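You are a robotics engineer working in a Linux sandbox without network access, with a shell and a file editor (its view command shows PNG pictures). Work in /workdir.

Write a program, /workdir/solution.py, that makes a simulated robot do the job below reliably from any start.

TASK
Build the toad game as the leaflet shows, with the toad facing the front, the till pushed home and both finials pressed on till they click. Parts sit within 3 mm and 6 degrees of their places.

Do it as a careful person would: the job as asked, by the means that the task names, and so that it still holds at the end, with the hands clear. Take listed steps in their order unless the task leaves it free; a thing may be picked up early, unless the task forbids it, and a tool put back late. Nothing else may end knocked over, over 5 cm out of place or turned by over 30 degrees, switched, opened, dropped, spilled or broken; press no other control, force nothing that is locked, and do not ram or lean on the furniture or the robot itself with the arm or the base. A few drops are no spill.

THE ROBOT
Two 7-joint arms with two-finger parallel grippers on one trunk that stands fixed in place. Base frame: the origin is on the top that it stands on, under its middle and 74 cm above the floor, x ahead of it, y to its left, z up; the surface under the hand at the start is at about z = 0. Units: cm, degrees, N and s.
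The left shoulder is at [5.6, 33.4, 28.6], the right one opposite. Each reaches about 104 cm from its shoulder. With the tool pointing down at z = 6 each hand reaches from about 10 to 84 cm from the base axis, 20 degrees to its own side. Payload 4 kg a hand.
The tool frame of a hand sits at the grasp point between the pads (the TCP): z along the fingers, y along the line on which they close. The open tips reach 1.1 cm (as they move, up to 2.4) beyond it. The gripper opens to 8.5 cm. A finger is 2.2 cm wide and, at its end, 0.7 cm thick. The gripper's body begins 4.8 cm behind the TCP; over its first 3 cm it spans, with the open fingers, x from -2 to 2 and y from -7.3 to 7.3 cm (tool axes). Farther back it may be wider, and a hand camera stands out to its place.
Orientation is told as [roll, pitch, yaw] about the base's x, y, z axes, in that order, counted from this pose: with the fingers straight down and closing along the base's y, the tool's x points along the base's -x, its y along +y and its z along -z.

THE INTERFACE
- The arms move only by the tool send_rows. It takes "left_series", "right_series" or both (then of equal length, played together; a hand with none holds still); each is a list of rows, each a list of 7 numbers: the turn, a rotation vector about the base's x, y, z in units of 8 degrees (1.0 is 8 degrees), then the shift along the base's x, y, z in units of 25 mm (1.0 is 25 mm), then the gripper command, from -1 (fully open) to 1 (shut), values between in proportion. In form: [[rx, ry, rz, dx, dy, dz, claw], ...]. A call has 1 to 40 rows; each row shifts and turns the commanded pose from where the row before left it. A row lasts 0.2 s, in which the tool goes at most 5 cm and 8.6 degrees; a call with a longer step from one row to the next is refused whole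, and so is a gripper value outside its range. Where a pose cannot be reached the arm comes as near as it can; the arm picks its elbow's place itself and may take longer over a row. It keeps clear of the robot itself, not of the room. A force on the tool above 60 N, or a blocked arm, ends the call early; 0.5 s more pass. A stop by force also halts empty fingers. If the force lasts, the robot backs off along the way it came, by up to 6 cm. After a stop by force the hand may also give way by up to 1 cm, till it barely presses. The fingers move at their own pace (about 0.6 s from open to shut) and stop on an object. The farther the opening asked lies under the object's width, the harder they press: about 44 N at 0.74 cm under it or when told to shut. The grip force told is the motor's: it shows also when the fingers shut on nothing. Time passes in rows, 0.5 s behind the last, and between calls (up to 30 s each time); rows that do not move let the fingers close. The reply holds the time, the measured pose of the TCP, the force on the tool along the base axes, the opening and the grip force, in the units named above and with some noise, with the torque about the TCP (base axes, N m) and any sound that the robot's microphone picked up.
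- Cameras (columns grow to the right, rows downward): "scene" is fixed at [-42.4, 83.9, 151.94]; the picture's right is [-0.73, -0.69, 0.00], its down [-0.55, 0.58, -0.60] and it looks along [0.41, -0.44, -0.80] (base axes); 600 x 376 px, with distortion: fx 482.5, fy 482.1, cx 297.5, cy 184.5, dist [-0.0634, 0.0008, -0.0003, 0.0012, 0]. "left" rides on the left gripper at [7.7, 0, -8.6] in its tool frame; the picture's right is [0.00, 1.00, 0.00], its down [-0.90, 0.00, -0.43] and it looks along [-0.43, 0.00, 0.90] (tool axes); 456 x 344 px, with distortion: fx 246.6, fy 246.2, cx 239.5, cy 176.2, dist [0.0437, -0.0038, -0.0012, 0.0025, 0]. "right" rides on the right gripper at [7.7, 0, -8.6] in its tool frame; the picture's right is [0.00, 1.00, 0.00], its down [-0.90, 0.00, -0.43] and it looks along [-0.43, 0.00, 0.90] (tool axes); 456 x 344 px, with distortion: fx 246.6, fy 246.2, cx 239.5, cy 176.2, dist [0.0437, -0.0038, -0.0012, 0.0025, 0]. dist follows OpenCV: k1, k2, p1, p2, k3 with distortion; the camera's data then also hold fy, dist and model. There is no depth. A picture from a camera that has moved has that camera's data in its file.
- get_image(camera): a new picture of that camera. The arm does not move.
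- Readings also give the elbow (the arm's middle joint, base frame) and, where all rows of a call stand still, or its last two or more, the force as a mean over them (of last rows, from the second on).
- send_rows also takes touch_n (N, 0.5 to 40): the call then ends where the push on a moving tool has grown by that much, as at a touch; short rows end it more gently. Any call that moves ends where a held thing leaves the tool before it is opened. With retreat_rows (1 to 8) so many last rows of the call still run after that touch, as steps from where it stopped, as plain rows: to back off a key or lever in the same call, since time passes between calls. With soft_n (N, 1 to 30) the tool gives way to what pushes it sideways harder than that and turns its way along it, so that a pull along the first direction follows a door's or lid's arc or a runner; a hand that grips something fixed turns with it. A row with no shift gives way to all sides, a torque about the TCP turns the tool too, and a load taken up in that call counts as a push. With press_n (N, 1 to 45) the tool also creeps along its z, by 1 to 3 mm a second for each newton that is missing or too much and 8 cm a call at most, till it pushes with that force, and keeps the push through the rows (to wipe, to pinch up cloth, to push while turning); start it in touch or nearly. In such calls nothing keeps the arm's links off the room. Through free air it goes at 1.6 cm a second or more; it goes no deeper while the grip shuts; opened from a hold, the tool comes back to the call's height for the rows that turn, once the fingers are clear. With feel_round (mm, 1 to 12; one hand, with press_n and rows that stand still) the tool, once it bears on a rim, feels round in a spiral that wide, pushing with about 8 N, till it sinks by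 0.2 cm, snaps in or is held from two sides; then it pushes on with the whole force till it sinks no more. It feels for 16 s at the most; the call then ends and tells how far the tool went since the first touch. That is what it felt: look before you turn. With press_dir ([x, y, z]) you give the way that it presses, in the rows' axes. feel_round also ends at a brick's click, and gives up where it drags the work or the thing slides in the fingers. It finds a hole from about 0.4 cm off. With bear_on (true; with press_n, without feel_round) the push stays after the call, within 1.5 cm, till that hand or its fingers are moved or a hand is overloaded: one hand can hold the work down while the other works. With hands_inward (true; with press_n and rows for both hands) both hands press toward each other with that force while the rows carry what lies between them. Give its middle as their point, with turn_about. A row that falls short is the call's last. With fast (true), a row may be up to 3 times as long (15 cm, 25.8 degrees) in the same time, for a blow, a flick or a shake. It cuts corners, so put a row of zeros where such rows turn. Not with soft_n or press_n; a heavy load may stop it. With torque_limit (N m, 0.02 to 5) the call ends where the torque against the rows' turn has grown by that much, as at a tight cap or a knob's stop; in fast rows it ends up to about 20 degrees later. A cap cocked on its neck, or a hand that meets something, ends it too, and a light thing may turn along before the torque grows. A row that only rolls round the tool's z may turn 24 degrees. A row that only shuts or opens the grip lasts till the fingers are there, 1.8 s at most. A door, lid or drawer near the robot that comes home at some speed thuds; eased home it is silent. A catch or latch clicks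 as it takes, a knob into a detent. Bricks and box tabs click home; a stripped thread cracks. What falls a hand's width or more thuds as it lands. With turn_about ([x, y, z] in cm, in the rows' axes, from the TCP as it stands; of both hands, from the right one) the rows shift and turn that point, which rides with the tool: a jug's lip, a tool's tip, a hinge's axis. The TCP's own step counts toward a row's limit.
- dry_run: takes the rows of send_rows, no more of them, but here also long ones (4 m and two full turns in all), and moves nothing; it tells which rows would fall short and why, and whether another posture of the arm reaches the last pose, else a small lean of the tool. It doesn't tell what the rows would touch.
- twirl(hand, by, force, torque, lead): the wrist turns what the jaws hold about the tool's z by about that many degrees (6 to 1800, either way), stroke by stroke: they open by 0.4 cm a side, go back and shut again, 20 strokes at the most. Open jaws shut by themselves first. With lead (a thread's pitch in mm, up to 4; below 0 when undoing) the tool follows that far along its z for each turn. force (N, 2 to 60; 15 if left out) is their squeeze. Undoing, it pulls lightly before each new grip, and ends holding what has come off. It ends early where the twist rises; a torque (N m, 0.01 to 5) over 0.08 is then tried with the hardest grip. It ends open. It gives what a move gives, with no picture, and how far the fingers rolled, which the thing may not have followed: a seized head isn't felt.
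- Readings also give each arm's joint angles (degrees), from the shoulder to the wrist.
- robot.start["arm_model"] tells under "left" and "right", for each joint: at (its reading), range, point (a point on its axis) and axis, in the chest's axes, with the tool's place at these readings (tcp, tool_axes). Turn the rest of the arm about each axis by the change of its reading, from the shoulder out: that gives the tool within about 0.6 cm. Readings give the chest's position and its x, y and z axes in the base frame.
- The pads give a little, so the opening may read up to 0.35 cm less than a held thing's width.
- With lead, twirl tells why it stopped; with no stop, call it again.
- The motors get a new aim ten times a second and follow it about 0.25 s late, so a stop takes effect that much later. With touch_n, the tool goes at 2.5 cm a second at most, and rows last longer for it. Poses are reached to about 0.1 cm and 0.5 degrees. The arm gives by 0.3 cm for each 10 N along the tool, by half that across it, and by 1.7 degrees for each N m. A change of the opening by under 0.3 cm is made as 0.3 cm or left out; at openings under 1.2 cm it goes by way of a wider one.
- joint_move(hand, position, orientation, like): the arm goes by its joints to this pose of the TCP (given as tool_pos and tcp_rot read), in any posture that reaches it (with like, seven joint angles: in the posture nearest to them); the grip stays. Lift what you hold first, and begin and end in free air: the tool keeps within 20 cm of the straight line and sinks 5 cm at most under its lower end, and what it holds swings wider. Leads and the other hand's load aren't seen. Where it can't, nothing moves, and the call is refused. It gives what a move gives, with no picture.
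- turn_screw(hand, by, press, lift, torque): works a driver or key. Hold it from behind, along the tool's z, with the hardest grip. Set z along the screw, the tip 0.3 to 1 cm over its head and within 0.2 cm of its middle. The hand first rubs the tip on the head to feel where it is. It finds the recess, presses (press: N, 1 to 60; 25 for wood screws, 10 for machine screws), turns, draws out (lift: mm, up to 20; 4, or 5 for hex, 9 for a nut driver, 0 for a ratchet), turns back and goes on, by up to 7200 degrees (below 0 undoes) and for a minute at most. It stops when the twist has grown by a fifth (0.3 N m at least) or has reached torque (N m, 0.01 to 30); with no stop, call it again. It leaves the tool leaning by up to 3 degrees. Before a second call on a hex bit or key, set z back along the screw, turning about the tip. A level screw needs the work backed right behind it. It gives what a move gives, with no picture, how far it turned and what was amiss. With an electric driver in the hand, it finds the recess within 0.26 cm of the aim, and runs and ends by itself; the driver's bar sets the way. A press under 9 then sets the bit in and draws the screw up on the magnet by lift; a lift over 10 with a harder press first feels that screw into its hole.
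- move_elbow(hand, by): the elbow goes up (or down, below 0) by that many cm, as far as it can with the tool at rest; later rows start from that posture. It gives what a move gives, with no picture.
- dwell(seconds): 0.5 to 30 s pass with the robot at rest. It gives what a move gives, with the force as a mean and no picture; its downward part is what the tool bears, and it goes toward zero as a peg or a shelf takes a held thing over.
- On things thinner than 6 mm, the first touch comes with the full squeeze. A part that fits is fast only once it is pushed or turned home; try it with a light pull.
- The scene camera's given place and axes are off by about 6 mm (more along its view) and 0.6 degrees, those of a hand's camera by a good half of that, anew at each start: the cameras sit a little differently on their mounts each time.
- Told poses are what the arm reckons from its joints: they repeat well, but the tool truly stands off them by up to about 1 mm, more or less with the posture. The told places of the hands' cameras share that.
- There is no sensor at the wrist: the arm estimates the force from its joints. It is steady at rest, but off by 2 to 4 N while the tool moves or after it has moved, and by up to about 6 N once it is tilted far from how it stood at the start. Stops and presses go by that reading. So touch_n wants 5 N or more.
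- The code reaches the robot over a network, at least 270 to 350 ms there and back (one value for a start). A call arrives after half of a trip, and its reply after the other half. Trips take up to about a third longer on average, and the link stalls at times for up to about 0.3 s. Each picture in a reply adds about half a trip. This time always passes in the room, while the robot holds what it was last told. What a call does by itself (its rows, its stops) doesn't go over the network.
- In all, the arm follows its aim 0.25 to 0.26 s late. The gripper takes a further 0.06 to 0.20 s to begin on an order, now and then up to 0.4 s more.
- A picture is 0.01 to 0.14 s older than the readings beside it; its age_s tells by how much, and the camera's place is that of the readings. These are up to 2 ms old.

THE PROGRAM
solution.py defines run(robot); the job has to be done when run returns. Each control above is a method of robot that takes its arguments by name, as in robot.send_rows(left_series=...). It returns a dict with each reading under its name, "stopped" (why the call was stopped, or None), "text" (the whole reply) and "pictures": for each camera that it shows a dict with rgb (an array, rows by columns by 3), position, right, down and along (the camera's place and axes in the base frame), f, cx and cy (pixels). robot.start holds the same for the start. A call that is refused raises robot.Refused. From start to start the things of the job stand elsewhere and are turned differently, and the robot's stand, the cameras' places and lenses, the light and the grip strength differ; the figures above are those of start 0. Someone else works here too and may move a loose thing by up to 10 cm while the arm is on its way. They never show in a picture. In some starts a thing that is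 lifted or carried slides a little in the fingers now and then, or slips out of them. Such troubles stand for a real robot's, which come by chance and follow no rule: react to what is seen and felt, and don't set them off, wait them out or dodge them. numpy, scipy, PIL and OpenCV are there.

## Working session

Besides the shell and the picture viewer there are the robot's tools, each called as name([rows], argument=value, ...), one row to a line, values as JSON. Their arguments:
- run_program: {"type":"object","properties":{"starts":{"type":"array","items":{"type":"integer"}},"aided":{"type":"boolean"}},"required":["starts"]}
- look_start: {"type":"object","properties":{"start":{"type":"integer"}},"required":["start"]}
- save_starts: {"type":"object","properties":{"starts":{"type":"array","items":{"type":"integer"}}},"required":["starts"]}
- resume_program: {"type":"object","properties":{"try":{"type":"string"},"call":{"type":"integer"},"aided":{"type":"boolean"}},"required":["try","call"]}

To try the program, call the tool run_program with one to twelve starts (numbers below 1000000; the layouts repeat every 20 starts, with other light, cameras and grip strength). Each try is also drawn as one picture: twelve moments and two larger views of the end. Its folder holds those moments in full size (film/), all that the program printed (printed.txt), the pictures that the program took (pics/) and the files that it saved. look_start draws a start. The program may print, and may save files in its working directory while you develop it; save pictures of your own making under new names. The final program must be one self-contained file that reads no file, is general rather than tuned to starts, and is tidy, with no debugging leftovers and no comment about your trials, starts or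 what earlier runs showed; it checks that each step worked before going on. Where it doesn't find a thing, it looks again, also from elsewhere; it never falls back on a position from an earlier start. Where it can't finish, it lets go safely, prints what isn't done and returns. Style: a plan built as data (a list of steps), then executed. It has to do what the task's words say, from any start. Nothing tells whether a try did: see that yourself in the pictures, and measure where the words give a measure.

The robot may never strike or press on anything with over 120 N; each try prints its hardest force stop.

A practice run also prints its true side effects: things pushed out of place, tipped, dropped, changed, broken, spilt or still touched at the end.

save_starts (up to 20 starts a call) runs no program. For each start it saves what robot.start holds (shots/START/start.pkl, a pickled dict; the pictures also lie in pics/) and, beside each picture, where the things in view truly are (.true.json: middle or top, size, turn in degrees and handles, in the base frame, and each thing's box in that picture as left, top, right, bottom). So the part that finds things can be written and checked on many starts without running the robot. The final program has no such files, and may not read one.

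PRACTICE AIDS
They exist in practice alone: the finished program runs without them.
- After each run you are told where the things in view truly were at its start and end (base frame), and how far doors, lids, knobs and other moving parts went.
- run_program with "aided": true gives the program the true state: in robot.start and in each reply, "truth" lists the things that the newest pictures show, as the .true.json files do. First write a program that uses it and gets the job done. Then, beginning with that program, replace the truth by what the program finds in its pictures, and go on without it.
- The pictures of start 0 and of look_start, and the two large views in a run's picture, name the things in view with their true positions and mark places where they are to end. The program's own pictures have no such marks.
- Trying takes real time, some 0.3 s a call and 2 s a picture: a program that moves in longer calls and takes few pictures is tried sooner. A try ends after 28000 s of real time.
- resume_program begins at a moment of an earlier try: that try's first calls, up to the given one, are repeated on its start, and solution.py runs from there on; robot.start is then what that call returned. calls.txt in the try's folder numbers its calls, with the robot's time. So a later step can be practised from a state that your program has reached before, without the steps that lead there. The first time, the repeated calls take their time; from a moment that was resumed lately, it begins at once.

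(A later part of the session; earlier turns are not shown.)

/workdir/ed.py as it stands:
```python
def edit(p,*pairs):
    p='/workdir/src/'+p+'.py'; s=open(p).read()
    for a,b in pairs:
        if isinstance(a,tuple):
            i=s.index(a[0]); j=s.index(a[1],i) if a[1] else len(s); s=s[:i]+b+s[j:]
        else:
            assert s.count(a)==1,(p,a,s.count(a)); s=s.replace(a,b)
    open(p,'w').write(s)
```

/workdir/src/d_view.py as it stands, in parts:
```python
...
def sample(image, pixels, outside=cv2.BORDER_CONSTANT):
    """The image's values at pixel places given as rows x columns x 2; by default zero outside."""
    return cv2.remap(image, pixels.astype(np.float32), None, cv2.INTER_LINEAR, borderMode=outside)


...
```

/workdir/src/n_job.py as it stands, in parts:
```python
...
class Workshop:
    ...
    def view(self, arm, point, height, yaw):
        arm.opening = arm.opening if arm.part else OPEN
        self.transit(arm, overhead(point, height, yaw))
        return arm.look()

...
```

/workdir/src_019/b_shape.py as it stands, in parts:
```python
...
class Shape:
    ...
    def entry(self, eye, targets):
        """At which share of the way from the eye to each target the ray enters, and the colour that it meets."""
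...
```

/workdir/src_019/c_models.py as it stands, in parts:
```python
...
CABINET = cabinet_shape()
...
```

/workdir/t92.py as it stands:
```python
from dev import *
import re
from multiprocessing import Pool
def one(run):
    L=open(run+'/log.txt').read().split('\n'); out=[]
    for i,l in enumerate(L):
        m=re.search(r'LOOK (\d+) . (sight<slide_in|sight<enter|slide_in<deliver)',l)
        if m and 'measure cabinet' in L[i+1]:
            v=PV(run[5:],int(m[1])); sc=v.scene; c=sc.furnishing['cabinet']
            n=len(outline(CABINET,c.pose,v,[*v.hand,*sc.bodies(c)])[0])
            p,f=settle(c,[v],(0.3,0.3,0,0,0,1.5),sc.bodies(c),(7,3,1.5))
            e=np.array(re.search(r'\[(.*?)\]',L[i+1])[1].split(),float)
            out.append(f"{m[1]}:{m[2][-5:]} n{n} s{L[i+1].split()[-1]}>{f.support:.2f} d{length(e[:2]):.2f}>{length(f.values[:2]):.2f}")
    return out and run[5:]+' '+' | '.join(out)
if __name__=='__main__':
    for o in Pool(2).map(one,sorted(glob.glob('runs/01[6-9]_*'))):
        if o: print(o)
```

View /workdir/tmp/a.png

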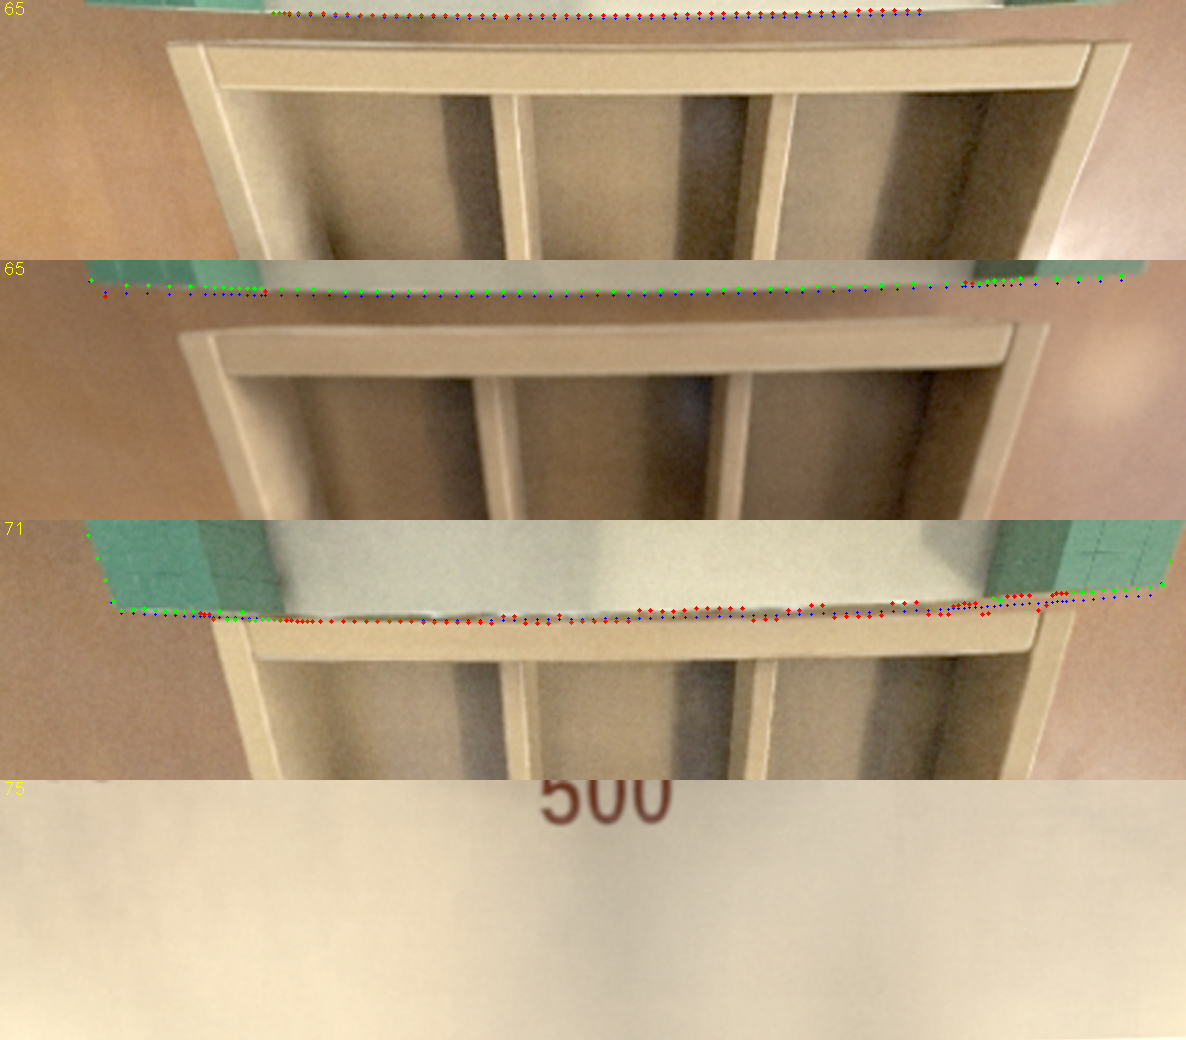

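```bash
cd /workdir && python - <<'EOF'
from ed import edit
edit('d_view',('''def sample(image, pixels, outside=cv2.BORDER_CONSTANT):
    """The image's values at pixel places given as rows x columns x 2; by default zero outside."""
    return cv2.remap(image, pixels.astype(np.float32), None, cv2.INTER_LINEAR, borderMode=outside)''','''def sample(image, pixels):
    """The image's values at pixel places given as rows x columns x 2; zero outside."""
    return cv2.remap(image, pixels.astype(np.float32), None, cv2.INTER_LINEAR)'''),
('''        light, chance = (sample(image, places, cv2.BORDER_REPLICATE) for image in (view.light, view.chance[colour]))''',
'''        light, chance = sample(view.light, places), sample(view.chance[colour], places)'''),
('''    hits = [other.entry(''','''    if shape is CABINET:    # beside a face that is seen edge on, the deck shows instead
        share, within_edge = shape.entry(eye, 2 * points - beside)
        colours = np.where((colours == "green") & np.isfinite(share), within_edge, colours)
    hits = [other.entry('''))
EOF
OMP_NUM_THREADS=1 python t92.py | cut -c1-200
```

```text
016_start43 62:de_in n60 s0.45>0.60 d0.12>0.08 | 64:enter n29 s0.92>0.92 d0.05>0.05 | 65:liver n75 s0.63>0.65 d0.07>0.07
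016_start45 69:de_in n72 s1.03>1.03 d0.13>0.13 | 71:de_in n117 s0.31>0.70 d0.13>0.19 | 73:enter n24 s0.91>0.91 d0.01>0.02 | 74:liver n53 s0.55>0.55 d0.06>0.04
016_start46 75:de_in n73 s1.01>1.01 d0.10>0.10 | 77:enter n28 s0.89>0.89 d0.03>0.03 | 78:liver n88 s0.56>0.57 d0.02>0.02
016_start47 75:de_in n73 s1.01>1.01 d0.10>0.11 | 77:de_in n116 s0.43>0.98 d0.13>0.12 | 79:enter n27 s0.93>0.93 d0.01>0.02 | 80:liver n69 s0.44>0.45 d0.07>0.07
016_start48 69:de_in n72 s1.05>1.05 d0.04>0.04 | 71:enter n25 s0.92>0.92 d0.03>0.03 | 72:liver n55 s0.68>0.68 d0.12>0.12
016_start49 81:de_in n37 s0.67>0.67 d0.10>0.09 | 83:enter n30 s0.92>0.92 d0.02>0.02 | 84:liver n77 s0.54>0.57 d0.04>0.03
016_start50 65:de_in n72 s0.41>0.95 d0.12>0.11 | 67:enter n26 s0.86>0.86 d0.01>0.01 | 68:liver n64 s0.35>0.36 d0.06>0.06
016_start51 65:de_in n73 s0.95>0.95 d0.06>0.06 | 67:enter n25 s0.92>0.92 d0.03>0.03 | 68:liver n63 s0.63>0.63 d0.01>0.01
016_start55 68:de_in n26 s0.83>0.83 d0.20>0.20 | 70:enter n27 s0.93>0.93 d0.01>0.01 | 71:liver n64 s0.58>0.58 d0.08>0.08
016_start59 68:de_in n70 s0.85>0.85 d0.11>0.12 | 70:enter n26 s0.82>0.82 d0.04>0.04 | 71:liver n72 s0.32>0.35 d0.05>0.02
017_start61 73:de_in n71 s0.94>0.94 d0.03>0.03 | 75:enter n26 s0.90>0.90 d0.04>0.04 | 76:liver n70 s0.55>0.56 d0.10>0.09
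017_start62 79:de_in n71 s1.01>1.01 d0.16>0.15 | 81:enter n25 s0.83>0.83 d0.01>0.01 | 82:liver n66 s0.36>0.38 d0.04>0.05
017_start65 77:de_in n74 s1.02>1.02 d0.07>0.07 | 79:enter n25 s0.92>0.92 d0.00>0.00 | 80:liver n57 s0.44>0.44 d0.05>0.05
017_start70 79:de_in n139 s0.41>0.77 d0.12>0.11 | 81:enter n30 s0.93>0.93 d0.06>0.06 | 82:liver n77 s0.60>0.58 d0.09>0.09
017_start73 85:de_in n72 s0.91>0.91 d0.13>0.13 | 87:enter n26 s0.82>0.82 d0.04>0.03 | 88:liver n72 s0.48>0.50 d0.05>0.05
017_start74 82:de_in n38 s0.61>0.61 d0.05>0.05 | 84:enter n27 s0.87>0.87 d0.05>0.05 | 85:liver n67 s0.57>0.57 d0.08>0.08
017_start78 73:de_in n172 s0.82>0.79 d0.12>0.12 | 75:enter n32 s0.34>0.00 d0.14>0.00 | 76:liver n101 s0.56>0.56 d0.08>0.08
018_start64 99:de_in n139 s0.83>0.80 d0.14>0.13 | 101:enter n27 s0.81>0.81 d0.17>0.18 | 102:liver n86 s0.70>0.70 d0.20>0.20
018_start68 80:de_in n71 s1.04>1.04 d0.10>0.10 | 82:enter n24 s0.92>0.92 d0.00>0.00 | 83:liver n58 s0.57>0.57 d0.11>0.12
018_start73 94:de_in n73 s0.89>0.89 d0.12>0.13 | 96:enter n26 s0.79>0.79 d0.04>0.04 | 97:liver n70 s0.42>0.42 d0.08>0.08
018_start76 127:de_in n73 s1.03>1.03 d0.09>0.09 | 129:enter n25 s0.93>0.93 d0.01>0.01 | 130:liver n55 s0.51>0.51 d0.03>0.03
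018_start83 75:de_in n39 s0.68>0.69 d0.07>0.07 | 77:enter n30 s0.94>0.94 d0.00>0.00 | 78:liver n78 s0.53>0.53 d0.01>0.01
018_start86 86:de_in n73 s1.01>1.01 d0.04>0.04 | 88:de_in n71 s0.99>0.99 d0.09>0.09 | 90:de_in n72 s0.99>0.99 d0.08>0.08 | 92:enter n25 s0.89>0.89 d0.00>0.00 | 93:liver n75 s0.45>0.45 d0.01>0.01
018_start91 91:de_in n76 s0.94>0.94 d0.16>0.16 | 93:enter n29 s0.90>0.90 d0.07>0.08
018_start95 109:de_in n43 s0.70>0.70 d0.09>0.09 | 111:enter n29 s0.91>0.91 d0.00>0.01 | 112:liver n74 s0.57>0.57 d0.05>0.05
019_start102 69:de_in n28 s0.79>0.79 d0.23>0.23 | 71:enter n27 s0.92>0.92 d0.03>0.03 | 72:liver n66 s0.55>0.55 d0.08>0.08
019_start103 69:de_in n25 s0.73>0.73 d0.19>0.19 | 71:enter n26 s0.93>0.93 d0.03>0.03 | 72:liver n70 s0.57>0.57 d0.04>0.04
019_start105 61:de_in n111 s1.00>1.00 d0.04>0.04 | 63:enter n24 s0.91>0.91 d0.03>0.04 | 64:liver n63 s0.48>0.48 d0.04>0.05
019_start107 82:de_in n27 s0.87>0.87 d0.07>0.07 | 84:enter n26 s0.92>0.92 d0.09>0.09 | 85:liver n65 s0.48>0.48 d0.09>0.08
019_start109 93:de_in n72 s0.87>0.87 d0.12>0.12 | 95:enter n24 s0.78>0.78 d0.00>0.00 | 96:liver n66 s0.46>0.46 d0.06>0.06
019_start110 64:de_in n24 s0.84>0.84 d0.05>0.06 | 66:enter n26 s0.87>0.87 d0.04>0.04 | 67:liver n60 s0.54>0.54 d0.01>0.02
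019_start112 89:de_in n77 s1.01>1.01 d0.14>0.14 | 91:enter n27 s0.93>0.93 d0.02>0.02 | 92:liver n74 s0.53>0.53 d0.04>0.04
019_start114 65:de_in n56 s0.15>0.85 d0.09>0.09 | 77:de_in n106 s0.44>0.95 d0.17>0.18 | 79:enter n23 s0.81>0.81 d0.01>0.01 | 80:liver n54 s0.47>0.47 d0.02>0.03
019_start115 75:de_in n44 s0.71>0.68 d0.09>0.10 | 77:enter n28 s0.92>0.92 d0.03>0.03 | 78:liver n73 s0.54>0.54 d0.05>0.05
019_start118 74:de_in n34 s0.57>0.57 d0.16>0.16 | 76:enter n28 s0.92>0.92 d0.01>0.01 | 77:liver n75 s0.46>0.46 d0.04>0.04
019_start119 84:de_in n72 s1.03>1.03 d0.07>0.07 | 86:enter n25 s0.83>0.83 d0.01>0.01 | 87:liver n48 s0.26>0.26 d0.04>0.04
```

```bash
cd /workdir && ls && wc -l src/*.py && cat src/o_build.py
```

```text
build.py
cases.py
chk.py
dev.py
ed.py
ex1.py
exp_small.py
geo.py
lg.sh
lib0.py
lib1.py
lib2.py
m1.py
m2.py
m3.py
m4.py
m5.py
m6.py
m7.py
m8.py
m9.py
mk.py
pics
runs
shots
solution.py
src
src_014
src_016
src_017
src_018
src_018pre
src_019
start0
t1.py
t10.py
t11.py
t12.py
t13.py
t14.py
t15.py
t16.py
t17.py
t18.py
t19.py
t2.py
t20.py
t21.py
t22.py
t23.py
t24.py
t25.py
t26.py
t27.py
t3.py
t30.py
t31.py
t32.py
t33.py
t34.py
t35.py
t36.py
t37.py
t38.py
t39.py
t4.py
t40.py
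t41.py
t42.py
t43.py
t44.py
t45.py
t5.py
t50.py
t51.py
t52.py
t53.py
t6.py
t60.py
t61.py
t62.py
t63.py
t64.py
t7.py
t70.py
t71.py
t72.py
t73.py
t74.py
t75.py
t76.py
t77.py
t78.py
t8.py
t80.py
t81.py
t82.py
t83.py
t84.py
t85.py
t86.py
t87.py
t88.py
t89.py
t9.py
t90.py
t91.py
t92.py
t93.py
t_kin.py
tmp
viz.py
    94 src/a_base.py
   153 src/b_shape.py
   182 src/c2_parts.py
    65 src/c_models.py
   392 src/d_view.py
   265 src/e_scene.py
    72 src/k_kin.py
   165 src/l_arm.py
   254 src/m_plan.py
   178 src/n_job.py
   466 src/o_build.py
   144 src/z_dev.py
  2430 total
MOST_TRIES = 14


class Builder(Workshop):
    """Carries out the steps of a plan."""

    def __init__(self, robot, plan):
        super().__init__(robot)
        self.plan, self.doubted = plan, set()
        self.actions = {
            "set in": self.set_in, "slide down": self.slide_down, "slide in": self.slide_in,
            "check facing": self.check_facing, "press down": partial(self.press, forces=[12]),
            "click on": partial(self.press, forces=[25, 45]), "push home": self.push_home}

    def planner(self, part, step, cabinet=None):
        return Planner(self.scene, self.arms, part, step, self.scene.cabinet if cabinet is None else cabinet)

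    @property
    def holder(self):
        return next((arm for arm in self.arms if arm.part), None)

    def undone(self):
        fitted = self.scene.fitted
        return [step for step in self.plan if step.name not in fitted or not fitted[step.name].fast]

    def build(self):
        """Works through the plan. It is done when a last look shows every part in its seat."""
        tries = Counter()
        while max(tries.values(), default=0) < MOST_TRIES:
            step = next(iter(self.undone()), None)
            name = step.name if step else "last look"
            try:
                if any(thing.lost for thing in [*self.scene.loose, self.scene.furnishing["cabinet"]]):
                    self.regain()
                    continue
                if step:
                    self.advance(step)
                else:
                    self.review()
                    if not self.undone():
                        return
            except (Setback, self.robot.Refused) as setback:
                print(f"{name}: {setback}")
            tries[name] += 1

    def advance(self, step):
        """Brings a step on by one carry, or makes its part fast once it is in."""
        if step.name in self.scene.fitted:
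            self.actions[step.finish](step)
            self.scene.fitted[step.name].fast = True
        elif arm := self.holder or self.fetch(step):
            try:
                self.deliver(arm, step)
            except Askew as setback:
                print(f"{step.name}: {setback}")
                self.set_aside(self.holder)

    def withdraw(self):
        """Lets go of what is still held and takes the hands clear."""
        for _ in range(3):
            with suppress(Setback, self.robot.Refused):
                if self.holder:
                    self.set_aside(self.holder)
        for arm in self.arms * 2:
            with suppress(Setback, self.robot.Refused):
                self.park(arm)

    # Checking the work

    def regain(self):
        """Finds again what has been moved or has fallen. A fall may have hit the game, or ended in a seat."""
        scene, cabinet = self.scene, self.scene.furnishing["cabinet"]
        if cabinet.lost:
            self.find_cabinet()
        if scene.fitted and any(part.lost and length(part.middle[:2] - cabinet.middle[:2]) < 14 + part.shape.radius
                                and part.middle[2] > DECK for part in scene.loose):
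            self.review()
        places = [part.middle for part in scene.loose if part.lost]
        scene.loose = [part for part in scene.loose if not part.lost]
        self.search(places)
        for step, part in itertools.product(self.plan, list(scene.loose)):
            seated = any(within(part.pose @ twin, cabinet.pose @ step.seat, 0.25, 6) for twin in part.kind.twins)
            if seated and part.kind is step.kind and step.name not in {*scene.fitted, *self.doubted}:
                scene.seat_part(step.name, part, step.seat, not step.finish)
                self.doubted.add(step.name)

    def front_views(self):
        cabinet = self.scene.furnishing["cabinet"]
        yaws = heading(cabinet.pose[:3, 1]) + np.array([-45, 45])
        return self.views_round(self.looker(cabinet.middle), cabinet.middle, 28, yaws)

    def check_facing(self, step):
        """A square foot also fits its socket turned. Then the part counts as loose, to be taken out again."""
        scene, views = self.scene, self.front_views()
        for view in views:
            self.track_cabinet(view)
        fitted = scene.fitted.pop(step.name)
        turned = [Thing(step.kind, fitted.pose @ turn(Z, angle)) for angle in range(0, 360, 90)]
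        merits = [scene.refine(part, views) * max(scene.agreement(part, views).score, 1) for part in turned]
        if max(merits) > 1.1 * merits[0]:
            scene.loose.append(turned[np.argmax(merits)])
            raise Setback("it doesn't face the front")
        scene.fitted[step.name] = fitted

    def review(self):
        """Looks the game over from both sides of its front."""
        scene, views = self.scene, self.front_views()
        self.inspect(views)
        offsets = scene.offsets(views)
        for step in filter(lambda step: step.name in offsets, self.plan):
            if step.insert == "slide in":
                scene.fitted[step.name].fast = offsets[step.name][1] > -0.2
            elif step.insert == "set in" and length(offsets[step.name]) > 0.5:
                scene.unseat(step.name)

    def inspect(self, views):
        """Strikes from the fitted parts those that the views don't show in their seats."""
        for view in views:
            self.track_cabinet(view)
        for name, part in list(self.scene.fitted.items()):
            if self.scene.gone(part, views):
                self.scene.unseat(name)

    # Taking and leaving parts

    def fetch(self, step):
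        """Picks up a part for a step and gives the arm that holds it; or prepares for that and gives None."""
        parts = [part for part in self.scene.loose if part.kind is step.kind]
        on_game = [part for part in parts if self.scene.ground(part.middle) == DECK]
        planners = [self.planner(part, step) for part in on_game or parts]
        if not planners:
            return self.search()
        if not planners[0].can_seat():
            return self.make_room(planners[0].part, step)
        ways = (cheapest(planner.carry(planner.part.pose, carries) for planner in planners) for carries in (1, 2, 3))
        carry = next(filter(None, ways), None) or cheapest(planner.salvage() for planner in planners)
        if not carry:
            return self.drag(planners[0])
        with self.scene.attempt(carry.arm, carry.source.pose @ carry.grip.tool):
            self.pick_up(carry)
        return carry.arm

    def pick_up(self, carry):
        arm, part, grip, opening = carry.arm, carry.part, carry.grip, carry.source.opening
        part.pose = carry.source.pose
        tool = part.pose @ grip.tool
        out, obstacles = way_out(tool), self.scene.bodies()
        back = next((back for back in (8, 10, 12, 15) if room([shift(back * out) @ tool], OPEN, obstacles) > 0.4), 18)
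        self.give_turn(arm)
        arm.opening = OPEN
        self.transit(arm, shift(back * out) @ tool)
        self.confirm(part, arm.look())
        tool = part.pose @ grip.tool
        tips = apply(tool, gripper_shapes(round(opening, 1))[0].corners)
        above = min(np.max(apply(part.pose, part.shape.corners) @ out) - np.min(tips @ out) + 0.6, 8)
        arm.set_fingers(opening)
        arm.close_in(shift(above * out) @ tool)
        arm.feel(tool, 0.5, TOUCH + 1)
        if arm.at(tool, 0.25):
            arm.set_fingers(SHUT)
        closed = arm.tool
        if arm.fits(grip):
            arm.glide(shift(2.5 * out) @ arm.sent, 0.7)
            if arm.gap > EMPTY and not arm.fits(grip):
                arm.feel(closed)
        if not arm.fits(grip):
            part.lost = True
            arm.set_fingers(opening)
            arm.move(8 * out)
            raise Setback(f"the fingers didn't get hold of the {part.kind.name}")
        arm.part, arm.grip = part, grip._replace(tool=grip.tool @ shift(apply(inv(tool), closed[:3, 3]) * (1, 0, 1)))
        arm.move(5 * Z, 1.5)

    def confirm(self, part, view):
        """Measures a part from close by, and makes sure that it and its neighbours haven't been moved."""
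        before = part.middle
        for other in self.scene.loose:
            other.lost = length(other.middle - before) < 16 and self.scene.gone(other, [view])
        support = self.scene.refine(part, [view])
        moved = length(part.middle - before) > 0.6
        part.lost |= support < (0.45 if moved else 0.2)
        if moved or any(other.lost for other in self.scene.loose):
            raise Setback("a part isn't where it was seen")

    def deliver(self, arm, step):
        """Takes the part in a hand to its seat, or to where it can be taken anew."""
        part = arm.part
        if "red" in part.kind.colours and not arm.grip.rough:
            self.track_part(arm, arm.look())
        planner = self.planner(part, step)
        target = next(filter(None, (planner.onward(arm, arm.grip, carries) for carries in (1, 2, 3))), None)
        if not target:
            raise Askew(f"the {part.kind.name} can't be brought on as it is held")
        if target.place != "seat":
            return (self.set_down if target.place == "table" else self.hand_over)(arm, target)
        seat = inv(self.scene.cabinet) @ target.pose
        self.give_turn(arm)
        with self.scene.attempt(arm, target.pose @ arm.grip.tool):
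            self.actions[step.insert](arm, step, seat)
        self.scene.seat_part(step.name, part, seat, not step.finish)
        self.release(arm, target.opening)
        if step.insert == "slide in":
            arm.move(-2 * self.scene.cabinet[:3, 1], 0.8)
        arm.move(3 * Z, 0.8)
        arm.go(raised(arm.sent, OVER_GAME))
        arm.set_fingers(OPEN)
        self.inspect([arm.look()])

    def release(self, arm, opening):
        arm.part = None
        arm.set_fingers(opening)

    def set_aside(self, arm):
        target = self.planner(arm.part, None).riddance(arm, arm.grip)
        if not target:
            raise Setback("there is no place to set the part down")
        self.set_down(arm, target)

    def set_down(self, arm, target):
        part, tool = arm.part, target.pose @ arm.grip.tool
        self.give_turn(arm)
        self.transit(arm, shift(0, 0, 2 + part.shape.radius) @ tool)
        arm.feel(shift(0, 0, -0.8) @ tool, 0.5)
        part.lost = True
        self.release(arm, target.opening)
        arm.move(7 * way_out(tool), 1.5)
        self.explore(part.middle)
        self.search([part.middle])

    def hand_over(self, giver, target):
        """Holds a part out, and lets go of it once the other hand has it."""
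        def aside(arm, tool):
            return shift(0, 14 * arm.outward, 0) @ tool @ shift(0, 0, -8)

        part, taker = giver.part, giver.other
        self.give_turn(giver)
        self.transit(giver, target.pose @ giver.grip.tool)
        part.pose = part.pose @ target.twin
        taker.opening, taker.parked = OPEN, False
        self.transit(taker, aside(taker, part.pose @ target.grip.tool))
        taker.go(part.pose @ target.grip.tool @ shift(0, 0, -8), 2)
        seen, _ = settle(part, [taker.look()], (0.3, 0.3, 0.3, 3, 3, 3), hands([giver.tool], giver.gap))
        tool = seen @ target.grip.tool
        taker.set_fingers(target.opening)
        taker.feel(tool, 0.5, TOUCH + 3)
        if taker.at(tool, 0.4):
            taker.set_fingers(SHUT)
        if taker.fits(target.grip):
            self.release(giver, giver.gap + 1.6)
            taker.part, taker.grip = part, target.grip
        idle = giver if taker.part else taker
        idle.set_fingers(max(idle.opening, target.opening))
        clear = aside(idle, idle.sent)
        idle.go(idle.sent @ shift(0, 0, -8), 1.5)
        idle.go(clear)
        self.park(idle)
        if idle is taker:
            raise Askew(f"the {part.kind.name} couldn't be handed over")

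    # Bringing parts into their seats

    def aim(self, arm, seat, offset):
        """The tool's pose that puts the part in its seat, but for an offset in the cabinet's frame."""
        return self.scene.cabinet @ shift(offset) @ seat @ arm.grip.tool

    def sight(self, arm, follow=True):
        view = arm.look()
        self.track_cabinet(view)
        if not arm.fits(arm.grip):
            raise Askew(f"the {arm.part.kind.name} has shifted in the fingers")
        if follow and "red" in arm.part.kind.colours:
            self.track_part(arm, view)

    def short_by(self, arm, seat, back=Z):
        """How far each corner of the part in the hand still is from its seat, along a direction of the cabinet."""
        part = inv(self.scene.cabinet) @ arm.tool @ inv(arm.grip.tool)
        return (apply(part, arm.part.shape.corners) - apply(seat, arm.part.shape.corners)) @ back

    def set_in(self, arm, step, seat):
        """Lowers a small part into its socket or onto its pin. A touch on the rim tells how deep it then has to go."""
        gate = step.gates[0][2]
        self.transit(arm, self.aim(arm, seat, max(gate + 2, 18.5 - seat[2, 3]) * Z))
        for side in 1, -1, 1:
            self.sight(arm)
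            beside = side * np.array(step.beside)
            arm.go(self.aim(arm, seat, beside + (gate + 1.6) * Z))
            arm.feel(self.aim(arm, seat, beside + (gate - 0.7) * Z))
            slid = self.short_by(arm, seat).mean() - gate
            if -0.4 < slid < 1.4:
                arm.grip = arm.grip._replace(tool=arm.grip.tool @ shift(slid * arm.tool[2, :3]))
                arm.move(GAP * Z)
                self.sight(arm)
                arm.close_in(self.aim(arm, seat, (gate + GAP) * Z))
                arm.feel(self.aim(arm, seat, -0.4 * Z))
                if self.short_by(arm, seat).mean() > 0.28:
                    arm.press(10, feel_round=2)
                    arm.feel(shift(0, 0, -gate - 1) @ arm.sent)
                if self.short_by(arm, seat).mean() < 0.28:
                    return
            arm.move(2.5 * Z, 1)
        raise Askew(f"the {step.name} won't go in")

    def slide_down(self, arm, step, seat):
        """Threads a wall's ends into their grooves and slides it down to the deck."""
        leaning = seat @ turn(Y, 1 - len(step.gates))       # a side wall's top keeps off the tall groove's bottom
        self.transit(arm, self.aim(arm, leaning, step.gates[0] + 3.5 * Z))
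        self.sight(arm)
        for gate in step.gates:
            if not any(self.thread(arm, leaning, gate, width) for width in (0.12, 0.18, 0.18, 0.25)):
                raise Askew(f"the {step.name} won't enter its grooves")
        for _ in range(4):
            arm.feel(self.aim(arm, seat, -0.8 * Z), 0.5, TOUCH + 2)
            left = self.short_by(arm, seat).mean()
            if left < 2.2:
                return
            arm.glide(self.aim(arm, seat, (left + 0.5) * Z), 0.4, touch_n=2 * TOUCH)
            self.sight(arm)
        raise Askew(f"the {step.name} sticks in its grooves")

    def thread(self, arm, seat, gate, width):
        """Wriggles a wall's foot down into the mouths of its grooves; backs out if it won't enter."""
        arm.feel(self.aim(arm, seat, gate + 1.1 * Z), 0.5)
        self.sight(arm)
        arm.go(self.aim(arm, seat, gate + 0.4 * Z))
        angles, heights = np.linspace(0, 10 * np.pi, 40), np.linspace(0.3, -0.8, 40)
        wriggles = [shift(width * np.sin(angle), width * np.cos(angle), 0) @ turn(Z, 3.5 * width * np.sin(1.4 * angle))
                    for angle in angles]
        arm.play([self.aim(arm, seat @ wriggle, gate + height * Z) for wriggle, height in zip(wriggles, heights)],
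                 touch_n=TOUCH + 3)
        arm.feel(self.aim(arm, seat, gate - 1.6 * Z))
        self.sight(arm, follow=gate[2] > 5)     # lower down, the posts hide the wall's end
        depth = gate[2] - self.short_by(arm, seat)
        if depth.min() < 0.8:
            arm.move((depth.max() + 1.1) * Z, 0.7)
        return depth.min() >= 0.8

    def slide_in(self, arm, step, seat):
        """Lines the till up before its opening and slides it nearly home."""
        for rise in 0, 0, -0.25, 0.25:
            gate = step.gates[0] + rise * Z
            self.transit(arm, self.aim(arm, seat, gate - GAP * Y + 14 * Z))
            self.sight(arm)
            arm.go(self.aim(arm, seat, gate - GAP * Y + 2 * Z))
            self.track_part(arm, arm.look())
            try:
                if self.enter(arm, seat, gate):
                    arm.feel(self.aim(arm, seat, (0, -AJAR, 0.1)), 0.4, TOUCH + 5)
                    with suppress(Setback):
                        self.track_cabinet(arm.look())
                    if self.short_by(arm, seat, -Y).mean() < 2.5:
                        return
            finally:
                if arm.part and self.short_by(arm, seat, -Y).mean() >= 2.5:
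                    arm.glide(self.aim(arm, seat, gate - GAP * Y), 0.5)
        raise Askew("the till won't go in")

    def enter(self, arm, seat, gate):
        """Leads one corner of the till into the opening, lays it against the side and swings the other in."""
        cocked = seat @ about((5, 6, 0), turn(Z, 4))
        for pose, offset, guarded in ((cocked, (-0.3, -GAP, 0), True), (cocked, (-0.3, 0.45, 0), True),
                                      (cocked, (0.17, 0.45, 0), False), (seat, (0.15, 0.45, 0), True),
                                      (seat, (0.03, 1.6, 0), True)):
            goal = self.aim(arm, pose, gate + offset)
            arm.feel(goal, 0.25) if guarded else arm.glide(goal, 0.15)
            if not arm.at(goal, 0.3, 1.5):
                return False
        self.sight(arm)
        return self.short_by(arm, seat, -Y).mean() < -gate[1] - 1

    def bring_fingertips(self, poses, lift):
        """Takes the handier arm's shut fingers to above the easiest of some poses; gives that arm and pose."""
        obstacles = self.scene.bodies()
        arm, pose = min(itertools.product(self.arms, poses), key=lambda pair: (
            pair[0].strain(pair[1]) + 2 * pair[0].parked + apart(pair[0].tool, pair[1])[1] / 90
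            - 20 * room([shift(0, 0, 0.3) @ pair[1]], SHUT, obstacles, 0.2)))
        self.give_turn(arm)
        arm.opening = SHUT
        self.transit(arm, shift(0, 0, lift) @ pose)
        return arm, pose

    def press(self, step, forces):
        """Presses on a part with the shut fingers, harder till it clicks. A touch then tells whether it is down."""
        top = crown(*self.scene.fitted[step.name]) + fingertip(SHUT) * Z
        arm, pressing = self.bring_fingertips([shift(top) @ turn(Z, yaw) @ DOWN for yaw in range(0, 360, 30)], 3)
        arm.set_fingers(SHUT)

        def height():
            arm.feel(shift(0, 0, -0.7) @ pressing)
            return (arm.tool - pressing)[2, 3]

        found = height()
        for force in forces if found > -0.4 else []:
            heard = arm.press(force, 6)
            found = height()
            if "snap" in heard or "click" in heard:
                break
        arm.glide(shift(0, 0, 1.5) @ arm.sent, 1)
        arm.go(raised(arm.sent, OVER_GAME))
        if abs(found) > 0.3:
            self.scene.unseat(step.name)
            self.doubted.add(step.name)
            raise Setback("it doesn't sit at the height of its seat")

    def push_home(self, step):
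        """Pushes on the till's knob with the shut fingers, a little past where it is home."""
        till = self.scene.fitted[step.name].pose
        inward = till[:3, 1]
        arm, start = self.bring_fingertips([till @ shift(0, -6.3, 0.8 + fingertip(SHUT)) @ turn(Z, yaw) @ DOWN
                                            for yaw in (-90, 90)], 10)
        arm.go(start, 0.5, touch_n=TOUCH + 3)
        arm.glide(shift(2.9 * inward) @ start, 0.25, touch_n=30)
        arm.move(-1.5 * inward, 0.8)
        arm.go(raised(arm.sent, OVER_GAME))

    # Making room

    def drag(self, planner):
        """Slides a wall that can't be gripped where it lies to where it can."""
        drag, planner.part.lost = planner.dragging(), True
        if not drag:
            raise Setback("the part can't be reached")
        arm, start = drag.arm, drag.way[0]
        self.give_turn(arm)
        arm.opening = SPREAD
        self.transit(arm, shift(0, 0, 8) @ start)
        arm.feel(shift(0, 0, -1) @ start, 0.5)
        touch = shift(0, 0, (arm.tool - start)[2, 3])
        planner.part.pose = drag.landing
        arm.play([touch @ tool for tool in [start] * 3 + drag.way], press_n=8)
        arm.move(8 * Z, 1.5)

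    def make_room(self, till, step):
        """Pushes the cabinet back a little, if something stands in the till's way."""
        scene = self.scene
        for distance in np.arange(1, 4.6, 0.5):
            planner = self.planner(till, step, scene.cabinet @ shift(0, distance, 0))
            if clearance([Body(CABINET, planner.cabinet)], planner.around, 1) > 0.3 and planner.can_seat():
                break
        else:
            raise Setback("there is no room at the seat")
        pushers = [(arm, scene.cabinet @ shift(0, -10.1, 4.7 + fingertip(OPEN)) @ turn(Z, yaw) @ DOWN)
                   for arm in self.arms for yaw in (-90, 90)]
        arm, tool = min(pushers, key=lambda pusher: pusher[0].strain(pusher[1]) + pusher[0].parked
                        - 10 * room([shift(-0.8 * scene.cabinet[:3, 1]) @ pusher[1]], OPEN, planner.around))
        inward = scene.cabinet[:3, 1]
        self.give_turn(arm)
        arm.opening = OPEN
        self.transit(arm, shift(10 * Z - 0.8 * inward) @ tool)
        self.track_cabinet(arm.look())
        arm.go(shift(-0.8 * inward) @ tool, 0.5, touch_n=TOUCH + 3)
        arm.glide(shift((distance + 0.2) * inward) @ tool, 0.3, touch_n=25)
        arm.move(-0.8 * inward)
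        arm.move(10 * Z)
        scene.furnishing["cabinet"].lost = True


def run(robot):
    builder = Builder(robot, PLAN)
    try:
        builder.survey()
        builder.build()
    except (Setback, robot.Refused) as setback:
        print(f"Giving up: {setback}")
    builder.withdraw()
    undone = [step.name for step in builder.undone()]
    print("Not done: " + ", ".join(undone) if undone else "The toad game is built.")
```

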